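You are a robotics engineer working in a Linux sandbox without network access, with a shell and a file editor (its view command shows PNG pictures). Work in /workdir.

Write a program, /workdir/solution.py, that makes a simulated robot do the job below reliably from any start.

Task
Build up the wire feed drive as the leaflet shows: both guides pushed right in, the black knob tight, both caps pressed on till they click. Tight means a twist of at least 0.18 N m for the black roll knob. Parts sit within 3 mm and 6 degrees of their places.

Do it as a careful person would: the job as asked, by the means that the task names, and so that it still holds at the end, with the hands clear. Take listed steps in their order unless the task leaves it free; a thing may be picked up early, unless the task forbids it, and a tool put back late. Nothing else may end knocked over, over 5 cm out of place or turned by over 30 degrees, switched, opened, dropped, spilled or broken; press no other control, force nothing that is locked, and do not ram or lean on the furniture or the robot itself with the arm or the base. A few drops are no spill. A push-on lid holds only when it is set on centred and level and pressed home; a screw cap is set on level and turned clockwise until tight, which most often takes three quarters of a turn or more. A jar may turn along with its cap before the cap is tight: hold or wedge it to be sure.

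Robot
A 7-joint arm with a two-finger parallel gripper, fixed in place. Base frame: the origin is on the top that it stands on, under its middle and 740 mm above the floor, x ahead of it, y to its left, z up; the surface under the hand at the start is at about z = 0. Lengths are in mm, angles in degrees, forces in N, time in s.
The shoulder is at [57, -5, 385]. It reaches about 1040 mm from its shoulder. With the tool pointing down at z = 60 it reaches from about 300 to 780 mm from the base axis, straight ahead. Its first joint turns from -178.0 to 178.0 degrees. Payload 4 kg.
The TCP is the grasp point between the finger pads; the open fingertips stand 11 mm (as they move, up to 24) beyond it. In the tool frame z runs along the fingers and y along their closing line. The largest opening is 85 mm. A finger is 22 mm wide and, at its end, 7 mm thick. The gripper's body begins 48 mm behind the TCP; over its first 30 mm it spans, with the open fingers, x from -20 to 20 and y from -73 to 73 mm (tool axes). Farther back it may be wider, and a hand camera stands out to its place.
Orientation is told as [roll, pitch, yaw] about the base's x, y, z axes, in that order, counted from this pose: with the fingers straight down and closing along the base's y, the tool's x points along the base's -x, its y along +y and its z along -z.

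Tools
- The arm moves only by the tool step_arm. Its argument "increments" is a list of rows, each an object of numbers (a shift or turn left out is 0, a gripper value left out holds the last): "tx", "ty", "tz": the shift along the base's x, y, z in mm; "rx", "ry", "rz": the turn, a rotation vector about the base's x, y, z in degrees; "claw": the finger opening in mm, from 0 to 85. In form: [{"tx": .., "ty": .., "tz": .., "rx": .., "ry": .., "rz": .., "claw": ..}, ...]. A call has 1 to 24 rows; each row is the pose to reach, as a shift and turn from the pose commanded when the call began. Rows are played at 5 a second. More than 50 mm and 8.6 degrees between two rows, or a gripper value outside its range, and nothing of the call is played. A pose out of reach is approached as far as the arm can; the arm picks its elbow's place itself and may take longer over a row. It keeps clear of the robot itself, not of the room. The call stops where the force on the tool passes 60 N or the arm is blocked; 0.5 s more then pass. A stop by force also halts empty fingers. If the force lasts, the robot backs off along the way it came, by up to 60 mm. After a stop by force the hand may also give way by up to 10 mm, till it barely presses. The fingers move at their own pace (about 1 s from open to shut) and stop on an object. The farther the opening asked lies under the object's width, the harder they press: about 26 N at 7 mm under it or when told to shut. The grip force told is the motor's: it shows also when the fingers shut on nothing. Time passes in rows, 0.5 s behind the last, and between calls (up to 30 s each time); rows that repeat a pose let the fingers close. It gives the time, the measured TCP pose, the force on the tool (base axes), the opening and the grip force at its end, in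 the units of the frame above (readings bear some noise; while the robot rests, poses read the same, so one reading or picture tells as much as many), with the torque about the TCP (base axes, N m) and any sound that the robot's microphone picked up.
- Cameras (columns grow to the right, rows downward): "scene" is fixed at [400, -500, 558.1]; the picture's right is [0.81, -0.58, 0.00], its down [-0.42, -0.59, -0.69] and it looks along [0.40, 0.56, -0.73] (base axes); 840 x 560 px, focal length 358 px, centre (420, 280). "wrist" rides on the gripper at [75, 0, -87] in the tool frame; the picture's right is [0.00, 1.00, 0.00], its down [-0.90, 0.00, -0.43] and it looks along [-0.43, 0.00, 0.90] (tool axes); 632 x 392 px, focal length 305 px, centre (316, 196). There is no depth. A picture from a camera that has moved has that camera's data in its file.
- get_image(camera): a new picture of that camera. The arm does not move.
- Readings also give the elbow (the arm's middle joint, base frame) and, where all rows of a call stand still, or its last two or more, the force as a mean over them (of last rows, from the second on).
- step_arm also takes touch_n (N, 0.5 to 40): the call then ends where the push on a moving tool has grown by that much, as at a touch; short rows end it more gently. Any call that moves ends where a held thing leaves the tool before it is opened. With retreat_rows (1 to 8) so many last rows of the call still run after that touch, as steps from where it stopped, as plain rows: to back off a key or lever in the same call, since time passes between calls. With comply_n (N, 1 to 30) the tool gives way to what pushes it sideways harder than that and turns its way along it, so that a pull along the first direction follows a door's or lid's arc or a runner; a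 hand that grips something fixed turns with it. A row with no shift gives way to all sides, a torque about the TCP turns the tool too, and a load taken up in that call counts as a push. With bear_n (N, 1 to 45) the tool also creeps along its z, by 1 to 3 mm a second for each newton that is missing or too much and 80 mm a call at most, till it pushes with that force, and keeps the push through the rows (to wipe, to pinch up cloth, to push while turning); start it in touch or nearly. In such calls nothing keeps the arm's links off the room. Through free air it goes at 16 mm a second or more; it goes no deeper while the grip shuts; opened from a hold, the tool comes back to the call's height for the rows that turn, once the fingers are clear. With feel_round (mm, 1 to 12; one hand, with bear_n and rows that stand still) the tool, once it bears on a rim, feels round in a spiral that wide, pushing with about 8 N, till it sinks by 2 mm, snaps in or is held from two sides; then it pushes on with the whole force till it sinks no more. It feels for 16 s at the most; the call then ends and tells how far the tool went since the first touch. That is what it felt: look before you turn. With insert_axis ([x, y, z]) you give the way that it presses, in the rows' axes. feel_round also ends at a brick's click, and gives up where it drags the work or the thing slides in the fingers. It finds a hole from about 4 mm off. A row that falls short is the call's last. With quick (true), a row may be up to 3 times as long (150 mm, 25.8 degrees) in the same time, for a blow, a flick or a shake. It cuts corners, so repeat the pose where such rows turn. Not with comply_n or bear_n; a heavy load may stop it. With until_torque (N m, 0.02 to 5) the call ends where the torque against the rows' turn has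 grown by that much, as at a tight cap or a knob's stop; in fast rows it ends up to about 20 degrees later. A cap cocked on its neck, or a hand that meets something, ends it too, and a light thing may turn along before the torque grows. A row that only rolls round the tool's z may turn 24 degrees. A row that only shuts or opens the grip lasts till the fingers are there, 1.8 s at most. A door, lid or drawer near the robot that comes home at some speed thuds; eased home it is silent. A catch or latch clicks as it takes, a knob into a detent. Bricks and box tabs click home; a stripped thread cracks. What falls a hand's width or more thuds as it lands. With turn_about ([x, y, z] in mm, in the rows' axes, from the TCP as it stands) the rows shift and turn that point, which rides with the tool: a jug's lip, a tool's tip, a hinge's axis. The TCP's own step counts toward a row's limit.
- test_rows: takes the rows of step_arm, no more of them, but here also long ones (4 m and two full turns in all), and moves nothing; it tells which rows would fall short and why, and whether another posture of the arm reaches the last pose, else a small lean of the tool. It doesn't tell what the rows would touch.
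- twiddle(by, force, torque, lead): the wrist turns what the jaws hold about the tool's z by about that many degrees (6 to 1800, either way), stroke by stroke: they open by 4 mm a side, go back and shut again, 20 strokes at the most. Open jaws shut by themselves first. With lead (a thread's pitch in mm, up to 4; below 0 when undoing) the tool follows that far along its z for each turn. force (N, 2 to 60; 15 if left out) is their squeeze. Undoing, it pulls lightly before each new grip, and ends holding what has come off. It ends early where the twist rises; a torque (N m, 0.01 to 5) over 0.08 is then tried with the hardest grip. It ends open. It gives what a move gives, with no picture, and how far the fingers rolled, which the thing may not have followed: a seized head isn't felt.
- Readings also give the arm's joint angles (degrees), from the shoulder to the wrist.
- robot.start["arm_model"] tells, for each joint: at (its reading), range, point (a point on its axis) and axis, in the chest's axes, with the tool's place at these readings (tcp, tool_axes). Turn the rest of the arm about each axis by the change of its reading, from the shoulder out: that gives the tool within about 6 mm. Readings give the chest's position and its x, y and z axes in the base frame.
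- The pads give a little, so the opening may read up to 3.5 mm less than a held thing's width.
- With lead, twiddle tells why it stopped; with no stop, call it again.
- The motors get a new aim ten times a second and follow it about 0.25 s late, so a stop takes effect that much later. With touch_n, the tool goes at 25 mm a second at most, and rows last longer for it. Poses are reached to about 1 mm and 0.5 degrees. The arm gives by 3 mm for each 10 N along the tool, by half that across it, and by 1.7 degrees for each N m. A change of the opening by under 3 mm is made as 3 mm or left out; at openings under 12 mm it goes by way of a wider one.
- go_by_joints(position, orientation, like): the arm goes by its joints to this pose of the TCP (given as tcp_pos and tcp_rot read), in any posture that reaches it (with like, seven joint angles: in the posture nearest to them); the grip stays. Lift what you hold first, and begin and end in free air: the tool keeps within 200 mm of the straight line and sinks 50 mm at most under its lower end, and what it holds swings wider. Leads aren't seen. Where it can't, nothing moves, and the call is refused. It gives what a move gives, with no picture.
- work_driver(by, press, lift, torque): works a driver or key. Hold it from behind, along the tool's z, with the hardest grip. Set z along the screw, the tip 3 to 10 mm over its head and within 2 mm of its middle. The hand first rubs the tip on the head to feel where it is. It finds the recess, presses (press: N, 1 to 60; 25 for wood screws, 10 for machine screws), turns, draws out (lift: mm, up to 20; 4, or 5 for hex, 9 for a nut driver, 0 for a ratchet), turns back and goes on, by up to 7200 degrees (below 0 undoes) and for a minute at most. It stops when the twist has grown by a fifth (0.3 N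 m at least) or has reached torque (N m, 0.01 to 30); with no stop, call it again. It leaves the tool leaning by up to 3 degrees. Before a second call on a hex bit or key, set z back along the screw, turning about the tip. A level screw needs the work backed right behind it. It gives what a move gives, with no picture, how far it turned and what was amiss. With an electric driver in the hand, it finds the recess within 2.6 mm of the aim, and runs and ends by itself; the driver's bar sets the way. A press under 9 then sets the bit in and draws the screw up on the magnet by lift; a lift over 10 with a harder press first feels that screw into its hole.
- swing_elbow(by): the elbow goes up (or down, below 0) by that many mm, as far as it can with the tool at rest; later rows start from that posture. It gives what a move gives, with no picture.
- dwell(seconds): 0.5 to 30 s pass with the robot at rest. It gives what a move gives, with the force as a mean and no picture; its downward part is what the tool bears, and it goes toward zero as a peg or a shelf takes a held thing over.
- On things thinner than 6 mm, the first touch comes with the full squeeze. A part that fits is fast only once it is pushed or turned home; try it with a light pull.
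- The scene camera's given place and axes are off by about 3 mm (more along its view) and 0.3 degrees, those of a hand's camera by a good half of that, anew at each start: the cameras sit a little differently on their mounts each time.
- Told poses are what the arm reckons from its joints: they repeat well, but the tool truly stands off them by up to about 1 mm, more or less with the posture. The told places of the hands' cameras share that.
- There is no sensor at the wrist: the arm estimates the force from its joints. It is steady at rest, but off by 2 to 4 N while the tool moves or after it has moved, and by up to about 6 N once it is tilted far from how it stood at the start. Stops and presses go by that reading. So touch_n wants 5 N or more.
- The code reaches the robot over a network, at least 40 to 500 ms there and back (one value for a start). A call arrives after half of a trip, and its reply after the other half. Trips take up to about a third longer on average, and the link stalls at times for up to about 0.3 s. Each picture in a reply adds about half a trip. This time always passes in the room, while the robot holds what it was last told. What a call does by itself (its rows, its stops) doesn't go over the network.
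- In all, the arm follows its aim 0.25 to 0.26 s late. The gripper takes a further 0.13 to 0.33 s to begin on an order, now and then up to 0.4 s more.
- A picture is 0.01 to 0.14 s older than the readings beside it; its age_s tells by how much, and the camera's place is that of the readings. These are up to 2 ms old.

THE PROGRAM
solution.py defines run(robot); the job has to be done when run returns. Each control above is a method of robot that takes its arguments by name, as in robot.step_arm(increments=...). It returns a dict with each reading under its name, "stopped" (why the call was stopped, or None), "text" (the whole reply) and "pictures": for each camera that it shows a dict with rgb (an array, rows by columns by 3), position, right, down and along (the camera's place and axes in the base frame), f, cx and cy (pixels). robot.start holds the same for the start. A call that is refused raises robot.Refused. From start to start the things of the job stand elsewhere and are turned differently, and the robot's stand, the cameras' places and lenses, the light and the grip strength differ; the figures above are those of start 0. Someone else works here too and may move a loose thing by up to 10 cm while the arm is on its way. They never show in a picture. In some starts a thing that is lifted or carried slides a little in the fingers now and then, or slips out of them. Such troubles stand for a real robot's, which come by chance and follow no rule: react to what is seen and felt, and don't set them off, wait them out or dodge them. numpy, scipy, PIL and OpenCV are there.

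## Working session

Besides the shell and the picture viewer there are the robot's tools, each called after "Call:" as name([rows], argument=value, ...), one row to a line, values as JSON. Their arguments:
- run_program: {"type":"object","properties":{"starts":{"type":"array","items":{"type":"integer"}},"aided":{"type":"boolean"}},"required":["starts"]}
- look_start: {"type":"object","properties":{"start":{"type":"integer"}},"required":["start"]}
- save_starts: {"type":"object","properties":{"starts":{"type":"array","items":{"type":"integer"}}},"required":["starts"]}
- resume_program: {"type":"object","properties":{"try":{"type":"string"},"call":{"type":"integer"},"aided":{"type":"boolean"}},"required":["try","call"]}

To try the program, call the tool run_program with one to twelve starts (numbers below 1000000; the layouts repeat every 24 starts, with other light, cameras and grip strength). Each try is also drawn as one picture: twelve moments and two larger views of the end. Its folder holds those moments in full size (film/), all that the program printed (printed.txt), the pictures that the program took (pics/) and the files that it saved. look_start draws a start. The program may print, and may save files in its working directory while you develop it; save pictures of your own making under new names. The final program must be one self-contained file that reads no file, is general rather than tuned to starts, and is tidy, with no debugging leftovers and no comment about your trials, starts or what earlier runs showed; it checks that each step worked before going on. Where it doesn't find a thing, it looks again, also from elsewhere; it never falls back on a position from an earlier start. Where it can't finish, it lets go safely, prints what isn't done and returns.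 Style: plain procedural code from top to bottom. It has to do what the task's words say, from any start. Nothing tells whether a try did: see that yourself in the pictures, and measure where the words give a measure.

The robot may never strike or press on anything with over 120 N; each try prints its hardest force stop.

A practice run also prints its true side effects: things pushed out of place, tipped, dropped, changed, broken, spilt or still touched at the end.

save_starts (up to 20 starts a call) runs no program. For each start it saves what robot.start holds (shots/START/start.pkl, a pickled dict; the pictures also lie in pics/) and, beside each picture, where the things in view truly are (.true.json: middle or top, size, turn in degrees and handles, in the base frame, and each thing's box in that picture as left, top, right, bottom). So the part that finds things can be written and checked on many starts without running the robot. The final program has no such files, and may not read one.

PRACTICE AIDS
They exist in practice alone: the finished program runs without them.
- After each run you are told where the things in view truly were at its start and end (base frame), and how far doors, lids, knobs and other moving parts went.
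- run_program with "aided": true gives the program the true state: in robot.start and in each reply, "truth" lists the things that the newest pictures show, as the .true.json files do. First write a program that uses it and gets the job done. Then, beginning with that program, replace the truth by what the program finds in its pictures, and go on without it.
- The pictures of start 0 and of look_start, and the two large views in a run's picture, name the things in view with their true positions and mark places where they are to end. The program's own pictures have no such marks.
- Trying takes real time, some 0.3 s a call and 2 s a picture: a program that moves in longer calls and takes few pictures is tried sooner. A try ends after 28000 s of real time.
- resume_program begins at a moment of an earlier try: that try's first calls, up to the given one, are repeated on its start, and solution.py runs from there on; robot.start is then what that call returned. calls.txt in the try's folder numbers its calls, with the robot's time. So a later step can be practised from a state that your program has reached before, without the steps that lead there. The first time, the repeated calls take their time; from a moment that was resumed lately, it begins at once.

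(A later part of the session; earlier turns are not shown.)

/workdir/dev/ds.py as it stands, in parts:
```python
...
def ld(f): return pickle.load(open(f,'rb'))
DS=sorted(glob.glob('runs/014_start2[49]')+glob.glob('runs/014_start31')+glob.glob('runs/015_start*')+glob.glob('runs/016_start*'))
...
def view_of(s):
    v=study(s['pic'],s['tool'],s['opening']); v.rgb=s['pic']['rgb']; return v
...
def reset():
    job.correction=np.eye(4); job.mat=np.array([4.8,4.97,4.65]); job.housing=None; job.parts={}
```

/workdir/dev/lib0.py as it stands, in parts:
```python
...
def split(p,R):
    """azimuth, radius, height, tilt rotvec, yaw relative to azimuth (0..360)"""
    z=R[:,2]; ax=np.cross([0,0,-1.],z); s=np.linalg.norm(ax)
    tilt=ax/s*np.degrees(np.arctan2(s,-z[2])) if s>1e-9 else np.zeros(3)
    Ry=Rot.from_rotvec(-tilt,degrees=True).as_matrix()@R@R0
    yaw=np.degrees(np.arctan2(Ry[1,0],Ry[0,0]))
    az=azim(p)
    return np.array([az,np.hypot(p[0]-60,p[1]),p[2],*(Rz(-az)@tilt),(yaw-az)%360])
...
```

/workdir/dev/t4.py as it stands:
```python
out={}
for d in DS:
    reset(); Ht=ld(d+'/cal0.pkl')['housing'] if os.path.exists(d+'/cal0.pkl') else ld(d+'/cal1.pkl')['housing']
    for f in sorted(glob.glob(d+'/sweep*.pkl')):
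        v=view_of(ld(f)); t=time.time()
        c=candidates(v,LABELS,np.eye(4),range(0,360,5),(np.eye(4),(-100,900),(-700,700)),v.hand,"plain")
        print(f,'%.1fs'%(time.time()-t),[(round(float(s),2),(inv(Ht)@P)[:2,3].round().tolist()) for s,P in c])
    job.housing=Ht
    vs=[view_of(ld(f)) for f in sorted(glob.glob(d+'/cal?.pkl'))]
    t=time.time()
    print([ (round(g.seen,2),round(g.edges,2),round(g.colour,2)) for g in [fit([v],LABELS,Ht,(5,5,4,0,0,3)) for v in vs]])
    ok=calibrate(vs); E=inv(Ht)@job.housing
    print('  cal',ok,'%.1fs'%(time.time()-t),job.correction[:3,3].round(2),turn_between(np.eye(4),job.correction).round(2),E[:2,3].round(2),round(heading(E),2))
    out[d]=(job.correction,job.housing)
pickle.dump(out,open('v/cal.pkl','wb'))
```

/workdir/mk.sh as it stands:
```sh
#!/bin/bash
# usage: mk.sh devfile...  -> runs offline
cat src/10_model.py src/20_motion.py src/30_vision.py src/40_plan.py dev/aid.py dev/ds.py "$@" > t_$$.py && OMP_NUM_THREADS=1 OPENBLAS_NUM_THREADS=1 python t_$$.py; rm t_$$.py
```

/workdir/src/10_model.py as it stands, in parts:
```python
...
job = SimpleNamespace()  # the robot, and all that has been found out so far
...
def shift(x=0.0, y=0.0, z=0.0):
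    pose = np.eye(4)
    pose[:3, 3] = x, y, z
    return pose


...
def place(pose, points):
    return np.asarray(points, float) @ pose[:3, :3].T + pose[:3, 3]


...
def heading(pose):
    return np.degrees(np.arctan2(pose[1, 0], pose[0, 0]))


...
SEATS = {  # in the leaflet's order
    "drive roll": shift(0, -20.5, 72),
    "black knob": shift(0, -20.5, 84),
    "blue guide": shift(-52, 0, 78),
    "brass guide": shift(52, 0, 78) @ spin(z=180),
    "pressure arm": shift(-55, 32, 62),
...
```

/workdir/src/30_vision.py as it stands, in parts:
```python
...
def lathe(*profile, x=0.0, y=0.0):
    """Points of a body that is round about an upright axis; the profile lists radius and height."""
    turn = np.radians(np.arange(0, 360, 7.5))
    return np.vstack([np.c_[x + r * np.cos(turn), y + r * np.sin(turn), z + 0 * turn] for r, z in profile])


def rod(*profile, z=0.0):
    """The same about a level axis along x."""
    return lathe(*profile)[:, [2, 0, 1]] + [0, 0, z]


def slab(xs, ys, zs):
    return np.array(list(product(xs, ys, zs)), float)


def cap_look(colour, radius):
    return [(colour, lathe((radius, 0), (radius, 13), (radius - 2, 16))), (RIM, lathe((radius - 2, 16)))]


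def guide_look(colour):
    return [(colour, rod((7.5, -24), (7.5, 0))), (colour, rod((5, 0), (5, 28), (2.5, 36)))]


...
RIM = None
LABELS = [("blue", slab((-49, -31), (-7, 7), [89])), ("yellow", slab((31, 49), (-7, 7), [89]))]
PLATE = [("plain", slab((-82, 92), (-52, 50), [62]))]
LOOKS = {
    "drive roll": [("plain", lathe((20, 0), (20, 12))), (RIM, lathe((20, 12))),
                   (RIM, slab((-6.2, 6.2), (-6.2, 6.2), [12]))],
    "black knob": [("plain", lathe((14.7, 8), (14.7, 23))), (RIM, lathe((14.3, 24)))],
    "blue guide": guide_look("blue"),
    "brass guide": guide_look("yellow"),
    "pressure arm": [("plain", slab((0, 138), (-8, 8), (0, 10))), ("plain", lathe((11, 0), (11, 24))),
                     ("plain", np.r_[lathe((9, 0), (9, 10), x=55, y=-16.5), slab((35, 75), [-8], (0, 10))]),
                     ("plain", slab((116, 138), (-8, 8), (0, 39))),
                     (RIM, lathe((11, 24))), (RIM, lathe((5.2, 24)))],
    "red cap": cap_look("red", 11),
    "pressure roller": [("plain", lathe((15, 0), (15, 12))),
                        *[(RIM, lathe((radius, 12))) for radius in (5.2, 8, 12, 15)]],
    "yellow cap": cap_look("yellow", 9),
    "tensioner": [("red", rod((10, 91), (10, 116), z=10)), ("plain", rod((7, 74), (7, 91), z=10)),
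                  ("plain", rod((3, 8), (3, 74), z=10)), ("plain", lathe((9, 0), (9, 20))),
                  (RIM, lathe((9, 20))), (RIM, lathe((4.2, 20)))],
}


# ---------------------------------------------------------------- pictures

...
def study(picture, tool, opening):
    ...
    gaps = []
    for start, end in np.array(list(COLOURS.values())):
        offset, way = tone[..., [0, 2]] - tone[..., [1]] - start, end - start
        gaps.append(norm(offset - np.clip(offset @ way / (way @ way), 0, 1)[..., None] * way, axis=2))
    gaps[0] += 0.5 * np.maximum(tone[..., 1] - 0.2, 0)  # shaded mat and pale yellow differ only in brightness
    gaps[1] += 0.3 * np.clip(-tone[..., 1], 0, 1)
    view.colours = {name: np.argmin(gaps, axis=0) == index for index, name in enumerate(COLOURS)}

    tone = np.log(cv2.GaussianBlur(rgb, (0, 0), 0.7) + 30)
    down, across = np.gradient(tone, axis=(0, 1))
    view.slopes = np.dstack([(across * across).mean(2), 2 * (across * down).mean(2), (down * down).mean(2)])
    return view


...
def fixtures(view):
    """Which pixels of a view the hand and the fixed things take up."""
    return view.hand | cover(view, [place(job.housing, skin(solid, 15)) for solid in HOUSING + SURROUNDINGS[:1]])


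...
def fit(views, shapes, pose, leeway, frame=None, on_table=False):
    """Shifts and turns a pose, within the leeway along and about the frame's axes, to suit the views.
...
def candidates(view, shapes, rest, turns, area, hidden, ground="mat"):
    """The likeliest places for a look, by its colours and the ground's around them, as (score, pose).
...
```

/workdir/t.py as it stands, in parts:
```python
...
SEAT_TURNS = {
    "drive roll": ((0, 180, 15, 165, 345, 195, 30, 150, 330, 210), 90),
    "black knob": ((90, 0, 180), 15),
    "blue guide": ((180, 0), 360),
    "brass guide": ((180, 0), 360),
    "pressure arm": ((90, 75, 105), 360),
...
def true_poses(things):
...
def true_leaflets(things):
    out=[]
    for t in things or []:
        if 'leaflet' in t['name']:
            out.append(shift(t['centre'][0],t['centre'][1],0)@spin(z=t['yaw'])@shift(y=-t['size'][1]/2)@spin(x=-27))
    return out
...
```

```bash
cd /workdir && python - <<'EOF'
s=open('src/30_vision.py').read()
s=s.replace('''    tone = np.log(cv2.GaussianBlur(rgb, (0, 0), 0.7) + 30)
    down, across = np.gradient(tone, axis=(0, 1))
''','''    down, across = np.gradient(cv2.GaussianBlur(rgb, (0, 0), 0.7), axis=(0, 1)) / (cv2.GaussianBlur(rgb, (0, 0), 5) + 30)
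''')
s=s.replace('(-7, 7), [89])','(-7, 7), [89.7])')
a=s.index('LOOKS = {'); b=s.index('# ---------------------------------------------------------------- pictures')
s=s[:a]+'''LOOKS = {
    "drive roll": [("plain", lathe((19.9, 0.8), (19.9, 11.2))), (RIM, lathe((19.8, 11.4))),
                   (RIM, slab((-6.2, 6.2), (-6.2, 6.2), [12]))],
    "black knob": [("plain", lathe((14.6, 9), (14.6, 23))), (RIM, lathe((14.2, 24)))],
    "blue guide": guide_look("blue"),
    "brass guide": guide_look("yellow"),
    "pressure arm": [("plain", slab((0, 138), (-8, 8), (0, 10))), ("plain", lathe((11, 0), (11, 23))),
                     ("plain", np.r_[lathe((9, 0), (9, 10), x=55, y=-16.5), slab((35, 75), [-8], (0, 10))]),
                     ("plain", slab((116, 138), (-8, 8), (0, 39))),
                     (RIM, lathe((10.6, 23.6))), (RIM, lathe((5.2, 24)))],
    "red cap": cap_look("red", 11),
    "pressure roller": [("plain", lathe((14.9, 0.7), (14.9, 11.3))),
                        *[(RIM, lathe(rim)) for rim in ((5.2, 11.3), (8, 12), (11.8, 12), (14.9, 11.4))]],
    "yellow cap": cap_look("yellow", 9),
    "tensioner": [("red", rod((9.7, 92), (9.7, 115), z=10)), ("plain", rod((7, 73.5), (7, 91), z=10)),
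                  ("plain", rod((3, 9), (3, 74), z=10)), ("plain", lathe((9, 0), (9, 20))),
                  (RIM, lathe((9, 20))), (RIM, lathe((4.2, 20)))],
}


'''+s[b:]
s=s.replace("rod((7.5, -24), (7.5, 0))","rod((6.5, -24), (7.5, -23), (7.5, -0.3))").replace("(2.5, 36)","(2.3, 35.7)")
s=s.replace('''PLATE = [("plain", slab((-82, 92), (-52, 50), [62]))]\n''','')
open('src/30_vision.py','w').write(s)
EOF
./mk.sh dev/t4.py 2>&1 | sed 's/np.float64//g' | grep -v '^\[(' | cut -c1-130 | tail -12; ./mk.sh dev/t7.py
```

```text
runs/015_start32/sweep25.pkl 0.2s [(0.25, [493.0, -33.0]), (0.23, [502.0, -17.0]), (0.21, [476.0, -28.0])]
runs/015_start32/sweep60.pkl 0.2s [(0.91, [3.0, -1.0]), (0.33, [483.0, -40.0]), (0.27, [501.0, -63.0]), (0.21, [462.0, -45.0])]
  cal True 0.6s [ 0.28  0.25 -1.05] [0.22 0.09 0.04] [2.15 0.04] -0.07
runs/015_start34/sweep25.pkl 0.2s [(0.29, [497.0, -60.0]), (0.24, [429.0, 244.0])]
runs/015_start34/sweep60.pkl 0.2s [(0.78, [-3.0, -1.0]), (0.3, [495.0, -40.0]), (0.3, [498.0, -63.0]), (0.24, [466.0, -53.0])]
  cal True 0.7s [-2.47  0.04  2.18] [ 0.03 -0.01  0.02] [ 2.31 -0.37] -0.12
runs/015_start37/sweep25.pkl 0.2s [(0.31, [495.0, -28.0]), (0.27, [495.0, 257.0]), (0.22, [477.0, -36.0])]
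runs/015_start37/sweep60.pkl 0.1s [(0.89, [-1.0, -3.0]), (0.27, [495.0, -70.0]), (0.24, [473.0, -67.0]), (0.22, [460.0, -59.0])]
  cal True 0.7s [1.61 0.94 2.4 ] [ 0.02 -0.05 -0.04] [-0.56 -0.12] -0.11
runs/015_start38/sweep-10.pkl 0.1s [(0.71, [-3.0, -1.0])]
runs/015_start38/sweep-45.pkl 0.1s [(0.79, [-1.0, 0.0])]
  cal True 0.6s [ 0.34 -2.06 -1.54] [0.07 0.15 0.06] [1.77 0.57] 0.08
drive roll Z 24:0.4 29:-0.6 31:-0.0 25:0.2 27:0.5 30:-0.2 32:-0.7 34:-0.5 37:0.3 38:0.6 med 0.10
    0 plain  up -0.06 (iqr 0.55 clear 0.95) dn +0.04 (iqr 0.16 clear 0.96) side -0.12 (iqr 0.41 clear 0.93)
    1 None  up +0.16 (iqr 0.47 clear 0.98) dn +0.02 (iqr 0.15 clear 0.96) side -0.01 (iqr 0.45 clear 1.00)
    2 None  up -0.08 (iqr 0.14 clear 1.00) dn -0.11 (iqr 0.11 clear 1.00) side -0.08 (iqr 0.12 clear 1.00)
black knob Z 24:0.0 29:0.0 25:-0.9 26:-0.7 27:-0.4 30:-0.3 32:-0.6 34:-0.5 37:-0.1 38:0.7 med -0.39
    0 plain  up -0.14 (iqr 0.26 clear 1.00) dn -0.01 (iqr 0.16 clear 0.89) side +0.04 (iqr 0.34 clear 0.95)
    1 None  up -0.11 (iqr 0.75 clear 0.42) dn -0.13 (iqr 0.16 clear 0.90) side +0.12 (iqr 0.63 clear 0.83)
blue guide Z 24:18.0 29:18.0 31:17.7 25:19.1 26:17.8 27:17.6 30:17.7 32:17.2 34:18.8 37:17.3 38:18.5 med 17.80
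    0 blue  up -0.16 (iqr 0.18 clear 1.00) dn -0.05 (iqr 0.18 clear 1.00) side +0.04 (iqr 0.31 clear 1.00)
    1 blue  up -0.09 (iqr 0.24 clear 1.00) dn +0.00 (iqr 0.00 clear 0.00) side +0.10 (iqr 0.23 clear 0.99)
brass guide Z 24:16.6 29:16.2 31:15.7 25:17.8 26:15.9 27:15.4 30:16.3 32:15.5 34:17.7 37:16.3 38:16.9 med 16.27
    0 yellow  up -0.17 (iqr 0.28 clear 0.95) dn -0.07 (iqr 0.16 clear 1.00) side -0.15 (iqr 0.24 clear 0.98)
    1 yellow  up -0.50 (iqr 0.72 clear 0.86) dn +0.00 (iqr 0.00 clear 0.00) side +0.06 (iqr 0.69 clear 0.89)
pressure arm Z 25:0.5 26:0.3 32:-0.3 34:-0.6 38:0.1 med 0.11
    0 plain  up +0.06 (iqr 0.15 clear 0.75) dn +0.12 (iqr 0.10 clear 1.00) side +0.00 (iqr 0.00 clear 0.00)
    1 plain  up -0.22 (iqr 0.24 clear 0.61) dn -0.25 (iqr 0.21 clear 1.00) side -0.32 (iqr 0.35 clear 0.81)
    2 plain  up +0.23 (iqr 1.41 clear 0.72) dn -0.13 (iqr 0.96 clear 0.68) side +0.29 (iqr 1.08 clear 0.84)
    3 plain  up +0.07 (iqr 0.17 clear 0.79) dn -0.04 (iqr 0.22 clear 0.80) side -0.03 (iqr 0.31 clear 0.92)
    4 None  up +0.49 (iqr 0.94 clear 1.00) dn -0.14 (iqr 0.19 clear 1.00) side -0.05 (iqr 0.54 clear 0.96)
    5 None  up -0.30 (iqr 0.19 clear 1.00) dn +0.00 (iqr 0.15 clear 1.00) side -0.15 (iqr 0.26 clear 1.00)
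red cap Z 24:-0.1 29:-0.1 31:-0.4 25:-0.7 26:-0.0 27:-0.3 30:0.0 34:-0.1 38:0.5 med -0.13
    0 red  up -0.05 (iqr 0.11 clear 0.95) dn -0.26 (iqr 0.24 clear 1.00) side -0.17 (iqr 0.24 clear 0.99)
    1 None  up +0.06 (iqr 0.09 clear 0.51) dn +0.15 (iqr 0.14 clear 0.94) side +0.11 (iqr 0.58 clear 0.78)
pressure roller Z 24:-0.2 29:-0.1 31:-0.8 25:-0.2 26:-1.2 27:-0.2 30:-2.9 37:-1.8 38:0.6 med -0.25
    0 plain  up +0.08 (iqr 0.13 clear 0.61) dn +0.12 (iqr 0.17 clear 0.99) side +0.01 (iqr 0.29 clear 0.94)
    1 None  up +0.18 (iqr 0.18 clear 1.00) dn -0.12 (iqr 0.13 clear 1.00) side +0.21 (iqr 0.56 clear 1.00)
    2 None  up +0.02 (iqr 0.12 clear 1.00) dn +0.15 (iqr 0.12 clear 1.00) side +0.09 (iqr 0.13 clear 1.00)
    3 None  up -0.08 (iqr 0.15 clear 1.00) dn +0.06 (iqr 0.17 clear 1.00) side +0.06 (iqr 0.13 clear 1.00)
    4 None  up +0.22 (iqr 0.18 clear 1.00) dn +0.08 (iqr 0.18 clear 1.00) side +0.05 (iqr 0.28 clear 1.00)
yellow cap Z 24:0.3 29:0.3 25:0.1 27:0.1 30:-0.0 32:0.5 34:-0.1 37:-0.8 38:0.3 med 0.13
    0 yellow  up +0.00 (iqr 0.10 clear 1.00) dn -0.17 (iqr 0.24 clear 1.00) side +0.01 (iqr 0.24 clear 1.00)
    1 None  up +0.10 (iqr 0.28 clear 0.54) dn +0.27 (iqr 0.19 clear 1.00) side +0.20 (iqr 0.56 clear 0.79)
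tensioner Z 24:0.3 29:-0.0 31:-0.2 25:0.0 26:0.3 27:-1.2 30:0.4 32:-0.2 34:-1.2 37:0.2 38:0.2 med 0.01
    0 red  up +0.20 (iqr 0.69 clear 0.90) dn +0.11 (iqr 0.41 clear 1.00) side +0.27 (iqr 0.57 clear 1.00)
    1 plain  up +0.36 (iqr 0.67 clear 0.94) dn -0.33 (iqr 0.32 clear 0.76) side -0.08 (iqr 0.93 clear 0.85)
    2 plain  up -1.40 (iqr 0.09 clear 1.00) dn -0.64 (iqr 0.31 clear 0.92) side -0.54 (iqr 0.71 clear 0.97)
    3 plain  up +0.11 (iqr 0.13 clear 0.70) dn +0.10 (iqr 0.15 clear 0.90) side +0.10 (iqr 0.14 clear 0.94)
    4 None  up +0.07 (iqr 0.11 clear 0.79) dn +0.09 (iqr 0.18 clear 0.91) side +0.13 (iqr 0.14 clear 0.97)
    5 None  up -0.11 (iqr 0.12 clear 1.00) dn -0.07 (iqr 0.12 clear 1.00) side -0.12 (iqr 0.20 clear 1.00)
```

```bash
cd /workdir && sed -i 's/(RIM, lathe((10.6, 23.6)))/(RIM, lathe((10.8, 23.3)))/' src/30_vision.py && cat > dev/t8.py <<'EOF'
CAL=ld('v/cal.pkl')
FOOT=[("plain",slab((-210,210),(0,8),[2]))]
for d in DS:
    reset(); job.correction,job.housing=CAL[d]; H=job.housing
    S=[ld(f) for f in sorted(glob.glob(d+'/su*.pkl'))]; V=[view_of(s) for s in S]; t=time.time()
    T={}; th={}
    for s in S: T.update(true_poses(s['truth'])); th.update({x['name']:x for x in s['truth']})
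    o=d[-2:]+' '
    for n in SEATS:
        sym=SEAT_TURNS[n][1]; turns=[0] if sym<360 else list(range(0,360,6)); best=[0,0]; info=[None,None]
        rest=shift(z=18.2) if 'guide' in n else np.eye(4)
        for v in V:
            hid=fixtures(v) if 'guide' not in n else v.hand
            for sc,P in candidates(v,LOOKS[n],rest,turns,(H,(-400,330),(-340,160)),hid):
                g=fit([v],LOOKS[n],P,(5,5,0,0,0,{15:0,90:45,360:6}[sym]),on_table='guide' not in n)
                true=n in T and norm((T[n]-g.pose)[:2,3])<6
                q=sc*g.edges
                if q>best[not true]: best[not true]=q; info[not true]=(sc,g.edges,g.colour,g.seen,min(T,key=lambda m:norm((T[m]-g.pose)[:2,3])) if min(norm((T[m]-g.pose)[:2,3]) for m in T)<25 else place(inv(H),g.pose[:3,3])[:2].round())
        o+=f'{n.split()[0][:3]}{n.split()[-1][:1]} {best[0]:.2f}/{best[1]:.2f} '
        if best[0]<.4 or best[1]>.28: print('   ',n,[None if i is None else (np.round(i[:4],2).tolist(),i[4]) for i in info])
    print(o,'%.1fs'%(time.time()-t))
    c=[x for v in V for x in candidates(v,FOOT,np.eye(4),list(range(-12,13,1)),(H,(-200,120),(40,170)),fixtures(v))]
    print('      leaflet',[(round(float(s),2),(inv(H)@P)[:2,3].round().tolist(),round(heading(inv(H)@P))) for s,P in sorted(c,key=lambda x:-x[0])[:3]],[ (inv(H)@l)[:2,3].round().tolist()+[round(heading(inv(H)@l))] for l in true_leaflets(th.values())])
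EOF
./mk.sh dev/t8.py
```

```text
    black knob [([0.92, 0.77, 0.86, 1.0], 'black knob'), ([0.91, 0.8, 0.9, 1.0], 'pressure roller')]
    blue guide [([0.43, 0.81, 0.87, 1.0], 'blue guide'), ([0.42, 0.41, 0.74, 1.0], 'blue guide')]
    brass guide [None, ([0.51, 0.43, 0.56, 0.67], 'yellow cap')]
    pressure roller [([0.96, 0.88, 0.95, 1.0], 'pressure roller'), ([0.9, 0.43, 0.81, 1.0], 'black knob')]
    yellow cap [([0.77, 0.82, 0.85, 1.0], 'yellow cap'), ([0.82, 0.49, 0.75, 0.62], 'yellow cap')]
    tensioner [([0.44, 0.74, 0.82, 0.56], 'tensioner'), ([0.23, 0.14, 0.74, 1.0], array([-364.,  -67.]))]
24 drir 0.74/0.22 blak 0.71/0.73 blug 0.34/0.17 brag 0.00/0.22 prea 0.57/0.24 redc 0.55/0.26 prer 0.84/0.39 yelc 0.64/0.40 tent 0.32/0.03  10.6s
      leaflet [(0.52, [18.0, 120.0], -2), (0.51, [-74.0, 122.0], -1), (0.5, [-64.0, 122.0], -2)] [[-85.0, 122.0, -1]]
    black knob [([0.83, 0.8, 0.74, 1.0], 'black knob'), ([0.86, 0.66, 0.77, 1.0], 'pressure roller')]
    brass guide [None, ([0.54, 0.29, 0.56, 1.0], 'yellow cap')]
    pressure arm [None, ([0.6, 0.46, 0.71, 0.55], array([-218., -223.]))]
    pressure roller [([0.9, 0.8, 0.83, 1.0], 'pressure roller'), ([0.85, 0.42, 0.79, 1.0], 'black knob')]
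    tensioner [([0.46, 0.58, 0.8, 1.0], 'tensioner'), None]
29 drir 0.82/0.22 blak 0.66/0.57 blug 0.41/0.19 brag 0.00/0.15 prea 0.00/0.28 redc 0.53/0.25 prer 0.73/0.36 yelc 0.63/0.10 tent 0.27/0.00  10.6s
      leaflet [(0.52, [28.0, 124.0], -2), (0.51, [-58.0, 126.0], -2), (0.49, [-70.0, 126.0], -1)] [[-77.0, 129.0, -1]]
    drive roll [([0.91, 0.78, 0.96, 1.0], 'drive roll'), ([0.67, 0.44, 0.66, 0.79], 'black knob')]
    black knob [([0.8, 0.77, 0.88, 0.99], 'black knob'), ([0.87, 0.79, 0.86, 1.0], 'pressure roller')]
    blue guide [([0.41, 0.86, 0.91, 1.0], 'blue guide'), ([0.35, 0.53, 0.79, 1.0], 'blue guide')]
    brass guide [([0.28, 0.66, 0.67, 1.0], 'brass guide'), ([0.61, 0.46, 0.92, 0.38], 'yellow cap')]
    pressure roller [([0.88, 0.86, 0.91, 1.0], 'pressure roller'), ([0.8, 0.38, 0.95, 0.99], 'black knob')]
    tensioner [([0.54, 0.56, 0.81, 1.0], 'tensioner'), ([0.23, 0.24, 0.65, 0.4], array([ 25., -68.]))]
31 drir 0.72/0.30 blak 0.62/0.69 blug 0.35/0.19 brag 0.19/0.28 prea 0.58/0.28 redc 0.53/0.25 prer 0.76/0.30 yelc 0.53/0.00 tent 0.31/0.06  11.4s
      leaflet [(0.49, [105.0, 94.0], 8), (0.44, [-31.0, 72.0], 8), (0.43, [83.0, 90.0], 8)] [[92.0, 92.0, 8]]
    black knob [([0.9, 0.65, 0.91, 1.0], 'black knob'), ([0.92, 0.73, 0.99, 1.0], 'pressure roller')]
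    blue guide [([0.4, 0.85, 0.86, 1.0], 'blue guide'), ([0.34, 0.48, 0.74, 1.0], 'blue guide')]
    brass guide [None, ([0.52, 0.27, 0.5, 1.0], 'yellow cap')]
    pressure arm [([0.74, 0.76, 0.98, 0.65], 'pressure arm'), ([0.69, 0.43, 0.85, 0.83], 'pressure arm')]
    red cap [([0.69, 0.82, 0.9, 0.6], 'red cap'), ([0.56, 0.53, 0.93, 1.0], array([-323.,   45.]))]
    pressure roller [([0.92, 0.78, 1.0, 1.0], 'pressure roller'), ([0.73, 0.41, 0.89, 1.0], 'black knob')]
25 drir 0.61/0.25 blak 0.58/0.68 blug 0.34/0.16 brag 0.00/0.14 prea 0.56/0.30 redc 0.57/0.30 prer 0.72/0.30 yelc 0.61/0.08 tent 0.51/0.04  10.9s
      leaflet [(0.51, [14.0, 94.0], -2), (0.51, [-82.0, 96.0], -1), (0.51, [-76.0, 98.0], -2)] [[-93.0, 97.0, -1]]
    black knob [([0.84, 0.89, 0.88, 0.65], 'black knob'), ([0.87, 0.85, 0.93, 1.0], 'pressure roller')]
    blue guide [([0.44, 0.88, 0.91, 1.0], 'blue guide'), ([0.43, 0.5, 0.75, 1.0], 'blue guide')]
    brass guide [None, ([0.56, 0.29, 0.56, 1.0], 'yellow cap')]
    pressure arm [([0.81, 0.84, 0.96, 1.0], 'pressure arm'), ([0.62, 0.53, 0.86, 1.0], array([ 27., -79.]))]
    red cap [([0.64, 0.85, 0.91, 1.0], 'red cap'), ([0.67, 0.45, 0.45, 0.54], array([-192.,  -23.]))]
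    pressure roller [([0.84, 0.88, 0.94, 1.0], 'pressure roller'), ([0.82, 0.4, 0.92, 0.75], 'black knob')]
    tensioner [([0.5, 0.78, 0.86, 1.0], 'tensioner'), ([0.25, 0.26, 0.49, 0.47], array([ -56., -273.]))]
26 drir 0.82/0.25 blak 0.75/0.73 blug 0.39/0.21 brag 0.00/0.16 prea 0.68/0.33 redc 0.54/0.30 prer 0.74/0.33 yelc 0.70/0.07 tent 0.39/0.07  11.1s
      leaflet [(0.53, [-16.0, 84.0], -3), (0.51, [28.0, 82.0], -3), (0.51, [62.0, 80.0], -3)] [[-46.0, 85.0, -3]]
    black knob [([0.89, 0.83, 0.79, 1.0], 'black knob'), ([0.91, 0.79, 0.84, 1.0], 'pressure roller')]
    blue guide [([0.44, 0.87, 0.89, 1.0], 'blue guide'), ([0.37, 0.56, 0.79, 1.0], 'blue guide')]
    brass guide [([0.26, 0.65, 0.59, 1.0], 'brass guide'), ([0.54, 0.31, 0.57, 0.98], 'yellow cap')]
    pressure roller [([0.94, 0.88, 0.9, 1.0], 'pressure roller'), ([0.9, 0.43, 0.84, 1.0], 'black knob')]
27 drir 0.76/0.22 blak 0.74/0.71 blug 0.39/0.21 brag 0.17/0.16 prea 0.50/0.24 redc 0.55/0.27 prer 0.83/0.39 yelc 0.64/0.07 tent 0.40/0.03  10.0s
      leaflet [(0.54, [52.0, 128.0], 0), (0.51, [74.0, 128.0], 0), (0.5, [108.0, 128.0], 0)] [[33.0, 128.0, 0]]
    black knob [([0.83, 0.85, 0.88, 1.0], 'black knob'), ([0.89, 0.68, 0.89, 1.0], 'pressure roller')]
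    blue guide [([0.41, 0.9, 0.91, 1.0], 'blue guide'), ([0.4, 0.54, 0.74, 1.0], 'blue guide')]
    brass guide [None, ([0.43, 0.3, 0.44, 0.88], 'yellow cap')]
    pressure arm [None, ([0.54, 0.46, 0.48, 0.54], 'pressure arm')]
    red cap [([0.67, 0.83, 0.95, 1.0], 'red cap'), ([0.48, 0.67, 0.43, 0.39], 'red cap')]
    pressure roller [([0.91, 0.84, 0.94, 1.0], 'pressure roller'), ([0.86, 0.48, 0.91, 1.0], 'black knob')]
    tensioner [([0.5, 0.73, 0.78, 0.92], 'tensioner'), ([0.23, 0.14, 0.75, 1.0], array([-363.,  -72.]))]
30 drir 0.73/0.24 blak 0.71/0.61 blug 0.37/0.22 brag 0.00/0.13 prea 0.00/0.25 redc 0.55/0.32 prer 0.76/0.41 yelc 0.67/0.06 tent 0.37/0.03  9.3s
      leaflet [(0.52, [-46.0, 92.0], -4), (0.51, [44.0, 88.0], -4), (0.5, [6.0, 90.0], -4)] [[-68.0, 94.0, -3]]
    black knob [([0.84, 0.86, 0.66, 1.0], 'black knob'), ([0.88, 0.84, 0.98, 1.0], 'pressure roller')]
    brass guide [([0.26, 0.66, 0.63, 1.0], 'brass guide'), ([0.55, 0.31, 0.6, 0.88], 'yellow cap')]
    pressure arm [([0.52, 0.36, 0.68, 0.45], 'pressure arm'), ([0.72, 0.38, 0.76, 1.0], 'pressure arm')]
    red cap [([0.48, 0.72, 1.0, 1.0], 'red cap'), ([0.52, 0.57, 0.9, 1.0], array([-214.,  -33.]))]
    pressure roller [([0.94, 0.87, 0.98, 1.0], 'pressure roller'), ([0.82, 0.44, 0.72, 1.0], 'black knob')]
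    tensioner [([0.5, 0.68, 0.91, 1.0], 'tensioner'), ([0.25, 0.38, 0.64, 0.33], array([-79.,  42.]))]
32 drir 0.70/0.23 blak 0.72/0.73 blug 0.42/0.19 brag 0.17/0.17 prea 0.19/0.27 redc 0.35/0.30 prer 0.81/0.36 yelc 0.62/0.09 tent 0.34/0.10  11.1s
      leaflet [(0.53, [30.0, 110.0], 0), (0.5, [50.0, 110.0], 0), (0.49, [100.0, 112.0], 0)] [[15.0, 109.0, 1]]
    black knob [([0.93, 0.82, 0.81, 1.0], 'black knob'), ([0.9, 0.67, 0.86, 1.0], 'pressure roller')]
    blue guide [([0.42, 0.89, 0.91, 1.0], 'blue guide'), ([0.34, 0.48, 0.77, 1.0], 'blue guide')]
    brass guide [None, ([0.53, 0.27, 0.52, 1.0], 'yellow cap')]
    pressure arm [([0.76, 0.84, 0.99, 1.0], 'pressure arm'), ([0.58, 0.55, 0.76, 0.78], 'pressure arm')]
    red cap [None, ([0.52, 0.47, 0.88, 1.0], array([-336.,  138.]))]
    pressure roller [([0.88, 0.83, 0.91, 1.0], 'pressure roller'), ([0.91, 0.41, 0.87, 1.0], 'black knob')]
    tensioner [([0.49, 0.64, 0.83, 1.0], 'tensioner'), ([0.22, 0.13, 0.68, 0.93], array([-362.,  -60.]))]
34 drir 0.64/0.20 blak 0.77/0.61 blug 0.38/0.17 brag 0.00/0.14 prea 0.64/0.32 redc 0.00/0.24 prer 0.73/0.37 yelc 0.61/0.10 tent 0.32/0.03  10.0s
      leaflet [(0.51, [22.0, 134.0], 0), (0.51, [108.0, 134.0], 0), (0.5, [84.0, 134.0], 0)] [[-2.0, 132.0, 0]]
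    black knob [([0.88, 0.82, 0.68, 1.0], 'black knob'), ([0.88, 0.64, 0.85, 1.0], 'pressure roller')]
    blue guide [([0.44, 0.87, 0.87, 1.0], 'blue guide'), ([0.42, 0.52, 0.75, 1.0], 'blue guide')]
    brass guide [None, ([0.57, 0.34, 0.6, 0.88], 'yellow cap')]
    red cap [([0.56, 0.81, 0.95, 0.94], 'red cap'), ([0.49, 0.58, 0.83, 1.0], array([-292.,   24.]))]
    pressure roller [([0.88, 0.8, 0.9, 1.0], 'pressure roller'), ([0.89, 0.43, 0.75, 1.0], 'black knob')]
37 drir 0.73/0.21 blak 0.72/0.57 blug 0.38/0.22 brag 0.00/0.20 prea 0.63/0.27 redc 0.45/0.29 prer 0.70/0.38 yelc 0.69/0.07 tent 0.43/0.03  10.3s
      leaflet [(0.5, [-112.0, 94.0], -2), (0.5, [6.0, 92.0], -2), (0.49, [-80.0, 94.0], -2)] [[-123.0, 95.0, -1]]
    black knob [([0.9, 0.77, 0.86, 1.0], 'black knob'), ([0.9, 0.85, 0.96, 1.0], 'pressure roller')]
    blue guide [([0.44, 0.88, 0.96, 1.0], 'blue guide'), ([0.42, 0.51, 0.75, 1.0], 'blue guide')]
    brass guide [None, ([0.34, 0.53, 0.71, 0.68], 'brass guide')]
    pressure roller [([0.93, 0.93, 0.98, 1.0], 'pressure roller'), ([0.86, 0.42, 0.85, 1.0], 'black knob')]
38 drir 0.67/0.22 blak 0.69/0.76 blug 0.39/0.21 brag 0.00/0.18 prea 0.64/0.23 redc 0.52/0.26 prer 0.87/0.36 yelc 0.67/0.00 tent 0.44/0.05  10.5s
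      leaflet [(0.49, [20.0, 132.0], 0), (0.49, [106.0, 132.0], 0), (0.48, [78.0, 134.0], 0)] [[-0.0, 132.0, 0]]
```

```bash
cd /workdir && cat dev/x2.py dev/x3.py; cut -c1-175 runs/013_start28/printed.txt | sed -n 1,200p | grep -v -E '^(down|shut|lifted|hover|seat|err|PICK)' | cut -c1-130 | head -90
```

```text
def seat_for(n,yaw):
    S=SEATS[n]@spin(z=yaw)@DOWN@job.in_hand; S[:3,3]=SEATS[n][:3,3]; return S
def true_of(name):
    r=snap('t%d'%job.reply['clock'])
    for t in r['truth']:
        if SHORT.get(t['name'])==name: print('TRUE',name,place(inv(job.housing),t['centre']).round(1),t['yaw']-round(heading(job.housing)),t['tilt'])
def loc(): return place(inv(job.housing),job.tool[:3,3])
def run(robot):
    begin(robot); job.housing=H=shift(345.58,369.58,0)@spin(z=-90.26)
    move(shift(z=350-job.tool[2,3])@job.tool); set_claw(0)
    for (x,y,yaw) in ((0,-20,0),(-55,32,90),(72,0,90),(0,15,90)):
        T=H@shift(x,y,150)@spin(z=yaw)@DOWN
        travel(shift(z=40)@T)
        errs=[]
        for k in range(8):
            want=shift(z=16-2*k)@T
            if k==0: move(want,rest=0)
            else:
                e=np.r_[(last[:3,3]-job.tool[:3,3])[:2],0]
                move(shift(*(e+[0,0,-2]))@job.aim,rest=0,touch_n=6)
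            last=want; errs.append((job.tool[:3,3]-want[:3,3]).round(2).tolist())
        print(errs,job.reply['clock'])
        move(shift(z=-10)@job.aim,step=2,touch_n=6); print('then 10 more',(job.tool[:3,3]-T[:3,3]).round(2),turn_between(T,job.tool).round(2))
        errs=[]
        want=shift(z=-8)@T
        for k in range(6):
            e=want[:3,3]-job.tool[:3,3]
            move(shift(*e)@job.aim,rest=0); errs.append((job.tool[:3,3]-want[:3,3]).round(2).tolist())
        print('in place',errs)
    # push down on the plate
    T=H@shift(-30,-40,63+24.2+10)@spin(z=90)@DOWN
    travel(shift(z=50)@T); move(T); move(shift(z=-20)@T,step=2,touch_n=6); brief('touch plate')
    z0=job.tool[2,3]; A=job.aim
    for d in (3,6,9,12,15):
        job_aim=shift(z=-d)@A
        r=note(robot.step_arm(increments=[dict(tz=-3.)]*3)); brief('down %d'%d)
    r=note(robot.dwell(seconds=3)); brief('dwell')
    r=note(robot.step_arm(increments=[dict(tz=20.)]*3)); brief('up'); job.aim=job.tool
    move(shift(z=-40)@job.aim,step=2,touch_n=40); brief('touch40'); 
    move(shift(z=5)@job.aim); move(shift(z=-10)@job.aim,step=2,touch_n=6);brief('touch')
    move(job.aim,bear_n=45,rest=6); brief('bear45')
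    move(shift(z=50)@job.tool); brief('up')
    # push the blue block sideways, flat and edge first
    for yaw,half in ((0,11),(90,13.5)):
        T=H@shift(-52-half-6,0,74+24.2)@spin(z=yaw)@DOWN
        travel(shift(z=50)@T); move(T); ax=H[:3,0]
        move(shift(*ax*15)@T,step=2,touch_n=6); brief('touch side')
        for d in (4,8,12,16,20,24):
            r=note(robot.step_arm(increments=[dict(tx=float(4*ax[0]),ty=float(4*ax[1]))]*3)); brief('side %d'%d); print(turn_between(T,job.tool).round(2))
            if r['stopped'] or norm(r['force'])>45: break
        r=note(robot.step_arm(increments=[dict(tx=float(-30*ax[0]),ty=float(-30*ax[1]))]*3)); job.aim=job.tool
        move(shift(z=50)@job.aim)
TOP -40 0 88.9
TOP -55 32 94.9
TOP 0 -20.5 96.1
TOP 72 -32 102.6
TOP -20 -40 61.7
TOP -20 -100 -0.3
touch          t88.9 H[ -0.4 -21.   96.2] F[-1.6, 0.5, 3.4] M[0.26, -0.04, 0.13] w40.0/24.7 q[54, 45, 0, 105, 0, 29, 35] stop=None
LEFT -0.1
TRUE [ -0.3 -20.6  78. ] -1.0 0
front          t123.1 H[-107.7   -0.1   96.8] F[0.5, -0.2, 1.1] M[0.0, 0.0, -0.07] w14.8/24.4 q[60, 54, 1, 82, -1, 44, -148] stop=
in             t125.6 H[-94.3  -1.3  97.9] F[0.1, -2.1, 2.3] M[-0.07, 0.12, -0.08] w14.8/25.5 q[59, 52, 1, 86, -2, 41, -147] stop=
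LEFT 28.3
TRUE blue guide [-74.4  -0.9  78. ] -6.0 89
in             t128.8 H[-85.9  -1.1  98.8] F[0.7, 8.8, -1.6] M[0.37, 0.19, 0.04] w14.8/25.0 q[58, 51, 1, 89, -2, 39, -146] stop=No
LEFT 19.9
TRUE blue guide [-66.4  -0.9  79. ] -7.0 88
TRUE [-66.4  -0.9  79. ] -7.0 88
touch          t140.2 H[-107.9   -0.4   97.6] F[-0.2, 1.2, 0.1] M[-0.04, 0.22, -0.13] w0.0/15.1 q[60, 54, 2, 82, -2, 44, -148] sto
 press         t141.8 H[-107.5   -0.6   97.6] F[1.6, 7.6, 0.4] M[-0.01, 0.38, -0.06] w0.0/15.1 q[60, 53, 2, 83, -2, 43, -148] stop
 press         t143.4 H[-106.3   -0.5   98. ] F[0.0, 14.2, -0.8] M[0.12, 0.05, -0.12] w0.0/15.0 q[60, 53, 2, 84, -2, 42, -147] sto
 press         t145.0 H[-106.2   -0.5   97.8] F[1.4, 18.1, -0.3] M[0.56, 0.14, -0.02] w0.0/15.4 q[60, 53, 2, 83, -2, 44, -147] sto
 press         t146.6 H[-105.8   -0.6   97.9] F[3.3, 26.9, -1.2] M[0.62, 0.36, -0.02] w0.0/15.2 q[60, 53, 2, 84, -2, 42, -147] sto
 press         t148.1 H[-105.5   -0.4   97.6] F[0.1, 31.9, -4.2] M[0.69, 0.19, -0.01] w0.0/14.7 q[60, 53, 2, 84, -2, 43, -147] sto
 press         t149.7 H[-104.7   -0.3   97.3] F[-1.0, 31.9, -2.1] M[0.87, 0.25, -0.08] w0.0/15.5 q[60, 53, 2, 84, -2, 43, -148] st
 press         t151.3 H[-103.7    0.5   96.7] F[-1.7, 33.3, -3.6] M[0.89, 0.32, -0.11] w0.0/15.3 q[60, 53, 2, 84, -2, 42, -147] st
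 press         t152.9 H[-88.1  -1.5  91.9] F[2.5, 29.1, -4.9] M[0.91, 0.36, -0.07] w0.0/15.0 q[60, 54, 2, 84, -2, 44, -147] stop=N
 press         t154.5 H[-87.1  -1.7  92. ] F[-0.8, 33.6, -1.7] M[0.83, 0.46, 0.05] w0.0/14.9 q[59, 52, 2, 87, -2, 41, -146] stop=N
 press         t156.0 H[-86.9  -1.9  92.1] F[-5.0, 36.0, 0.8] M[0.78, 0.26, 0.07] w0.0/14.9 q[59, 52, 2, 88, -2, 39, -146] stop=No
 press         t157.6 H[-86.9  -1.8  92.1] F[-4.2, 36.3, -0.9] M[0.79, 0.43, 0.04] w0.0/15.0 q[59, 52, 2, 88, -3, 39, -146] stop=N
 press         t159.7 H[-87.5  -1.6  91.5] F[1.6, 0.8, 0.1] M[0.17, 0.34, 0.07] w0.0/15.3 q[60, 52, 3, 88, -3, 39, -146] stop=stop
 relaxed       t160.9 H[-87.7  -1.4  92. ] F[0.2, 0.1, -0.4] M[0.01, 0.23, 0.03] w0.0/19.4 q[60, 53, 3, 87, -3, 41, -146] stop=Non
TRUE blue guide [-46.4  -0.8  78. ] -86.0 90
front          t194.4 H[108.2  -0.3  97.2] F[0.9, -0.9, 0.5] M[0.09, 0.14, 0.06] w14.8/24.8 q[42, 41, 0, 118, 1, 20, 47] stop=None
in             t196.7 H[96.  -0.4 96.8] F[0.3, -0.6, -1.3] M[0.09, -0.09, 0.01] w14.8/25.1 q[44, 42, 0, 117, 1, 21, 45] stop=stopp
LEFT 30.0
TRUE brass guide [75.6 -0.2 78. ] -56.0 90
 press         t198.7 H[95.8 -0.5 97.1] F[2.2, -9.4, 3.7] M[0.31, 0.13, -0.03] w14.8/24.7 q[44, 42, 0, 117, 1, 22, 45] stop=None {
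 press         t200.3 H[94.2 -0.5 97.8] F[-0.3, -12.8, -0.4] M[-0.01, -0.08, -0.07] w14.8/24.3 q[44, 42, 0, 116, 1, 23, 44] stop=N
 press         t202.0 H[91.1 -0.5 97.2] F[3.0, -15.2, -2.1] M[-0.04, 0.04, -0.09] w14.8/25.3 q[44, 42, 0, 116, 1, 22, 45] stop=Non
 press         t203.6 H[85.9 -0.3 96.9] F[0.7, -15.1, -0.1] M[0.16, 0.05, 0.08] w14.8/25.0 q[44, 42, 0, 116, 1, 22, 45] stop=None 
 press         t205.2 H[80.8 -0.  97.3] F[-1.4, -13.9, 0.1] M[-0.2, -0.04, 0.01] w14.8/24.7 q[45, 42, 0, 115, 1, 23, 44] stop=None
 press         t206.9 H[76.1 -0.5 97.2] F[-0.3, -13.0, -3.5] M[-0.3, 0.04, -0.02] w14.8/25.2 q[46, 42, 0, 114, 0, 23, 44] stop=Non
 press         t208.5 H[70.8 -0.2 97. ] F[-0.1, -14.0, -2.1] M[-0.05, 0.1, 0.1] w14.8/24.3 q[46, 43, 0, 114, 0, 24, 43] stop=None 
 press         t210.1 H[65.9 -0.4 97. ] F[-1.0, -16.1, 0.5] M[0.22, 0.01, 0.07] w14.8/24.4 q[47, 43, 0, 113, 0, 24, 43] stop=None 
 press         t211.8 H[64.6 -0.4 96.8] F[1.7, -19.9, 1.4] M[-0.1, 0.29, 0.03] w14.8/24.9 q[47, 43, 0, 112, 0, 25, 42] stop=None {
 press         t213.3 H[62.6 -0.4 97.1] F[0.6, -24.7, -0.6] M[-0.12, 0.18, 0.12] w14.8/24.4 q[47, 43, 0, 112, 0, 25, 42] stop=None
 press         t214.9 H[62.5 -0.4 97.1] F[0.9, -32.1, -0.4] M[-0.18, 0.13, 0.36] w14.8/25.0 q[47, 43, 0, 112, 0, 25, 42] stop=None
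 press         t216.5 H[62.5 -0.4 97.1] F[0.8, -39.7, 2.0] M[-0.1, 0.1, 0.39] w14.8/25.0 q[47, 43, 0, 112, 0, 26, 42] stop=None {'
 press         t217.9 H[62.5 -0.4 97.1] F[2.0, -41.0, 0.2] M[-0.16, 0.32, 0.33] w14.8/24.7 q[47, 43, 0, 112, 0, 26, 42] stop=None 
 relaxed       t219.1 H[62.6 -0.5 97.1] F[-1.0, 1.8, -3.1] M[0.03, 0.07, 0.06] w14.8/24.6 q[47, 43, 0, 112, 1, 25, 42] stop=None {
TRUE brass guide [45.6 -0.4 78. ] 150.0 90
TRUE [45.6 -0.4 78. ] 151.0 90
touch          t271.3 H[-55.5  32.7 115. ] F[1.0, 1.5, -1.2] M[-0.24, 0.45, 0.03] w21.8/24.3 q[53, 50, 0, 88, 0, 42, 127] stop=sto
LEFT 16.4
feel           t276.5 H[-55.7  31.5  95.9] F[0.0, 0.2, 1.6] M[0.02, 0.12, 0.08] w21.8/25.0 q[54, 52, 0, 89, 1, 40, 126] stop=stopp
LEFT -2.7
TRUE [ 8.5 23.5 82. ] 0.0 0
touch          t327.6 H[-55.9  33.8 122.8] F[1.0, -0.5, 1.4] M[0.06, 0.15, -0.08] w21.8/25.3 q[53, 49, -1, 88, 1, 43, 126] stop=st
LEFT 8.2
TRUE red cap [-55.6  34.2 103. ] 90.0 2
feel           t338.0 H[-55.2  32.4 117.6] F[0.9, 0.3, -1.1] M[0.09, 0.16, 0.05] w21.8/24.4 q[52, 49, -2, 90, 2, 40, 125] stop=sto
LEFT 3.0
TRUE red cap [-55.6  33.2  99. ] 91.0 16
TRUE [-55.6  33.2  99. ] 91.0 16
touch          t347.4 H[-55.5  30.8 130.8] F[-0.8, 0.2, -0.8] M[-0.08, 0.1, 0.0] w0.0/19.1 q[52, 48, -2, 88, 2, 44, 125] stop=stop
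 press         t349.0 H[-55.2  32.  127.7] F[-0.1, -1.0, 1.0] M[0.01, 0.12, -0.06] w0.0/15.2 q[52, 48, -2, 88, 2, 43, 125] stop=No
 press         t350.6 H[-55.4  32.1 127.5] F[-2.3, -1.6, 9.6] M[-0.08, 0.23, -0.06] w0.0/15.8 q[52, 48, -2, 88, 2, 43, 125] stop=N
 press         t352.2 H[-55.8  32.1 127.2] F[-2.5, -2.6, 19.1] M[-0.15, 0.27, -0.03] w0.0/14.5 q[52, 48, -2, 88, 2, 43, 125] stop=
 press         t353.8 H[-55.6  31.7 126.4] F[-5.3, -5.3, 25.0] M[0.08, 0.04, 0.03] w0.0/14.9 q[52, 48, -2, 88, 2, 43, 125] stop=No
 press         t355.4 H[-55.3  31.8 126.4] F[-2.0, -5.4, 33.5] M[0.45, 0.23, 0.06] w0.0/15.0 q[51, 48, -2, 89, 2, 42, 125] stop=No
 press         t357.0 H[-55.4  31.7 126.3] F[-3.4, -2.4, 40.3] M[0.13, 0.16, 0.0] w0.0/14.8 q[52, 48, -2, 89, 2, 42, 125] stop=Non
 press         t358.4 H[-55.5  31.8 126.3] F[-4.7, -4.2, 44.6] M[0.11, 0.21, 0.0] w0.0/14.7 q[52, 48, -2, 89, 2, 43, 125] stop=Non
 relaxed       t359.6 H[-54.9  33.2 127.3] F[-0.4, -1.0, -0.5] M[0.08, -0.03, 0.0] w0.0/18.8 q[52, 48, -2, 88, 3, 43, 124] stop=No
TRUE red cap [-55.6  31.2  95. ] 90.0 0
TRUE red cap [-55.6  31.2  95. ] 90.0 0
touch          t388.6 H[ -0.5  15.  107. ] F[1.6, 1.5, 0.0] M[-0.14, 0.21, 0.0] w30.0/25.3 q[50, 46, -2, 100, 3, 34, 126] stop=sto
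LEFT 7.2
feel           t395.4 H[ 0.4 16.6 95.6] F[0.6, -1.7, 1.9] M[0.12, 0.22, -0.07] w30.0/24.6 q[49, 47, -3, 100, 4, 32, 126] stop=stop
LEFT -4.2
TRUE [-0.5 15.4 78. ] 90.0 0
touch          t423.3 H[  1.1  16.  121.2] F[-0.8, -1.5, 2.6] M[0.12, -0.12, -0.02] w18.1/24.9 q[50, 44, -1, 100, 1, 36, 128] stop
LEFT 8.4
TRUE yellow cap [  1.5  16.4 101. ] 90.0 0
feel           t428.5 H[ -0.3  13.6 113.8] F[1.0, -0.6, 0.9] M[0.02, 0.28, 0.07] w18.1/24.4 q[50, 45, -1, 101, 2, 34, 128] stop=st
LEFT 1.0
TRUE yellow cap [-0.5 14.4 94. ] 90.0 1
TRUE [-0.5 14.4 94. ] 90.0 0
touch          t438.4 H[ -0.6  15.3 125.7] F[-0.7, -2.4, 2.4] M[0.36, -0.1, 0.09] w0.0/19.2 q[50, 44, -2, 100, 2, 36, 128] stop=st
 press         t440.0 H[ -0.9  15.3 125.5] F[-2.4, -4.5, 11.7] M[0.3, -0.01, 0.08] w0.0/14.6 q[50, 44, -2, 100, 2, 36, 128] stop=N
 press         t441.6 H[ -0.8  15.2 124.3] F[-2.7, -5.3, 17.9] M[0.11, 0.11, 0.02] w0.0/14.7 q[50, 44, -2, 100, 2, 35, 128] stop=N
```

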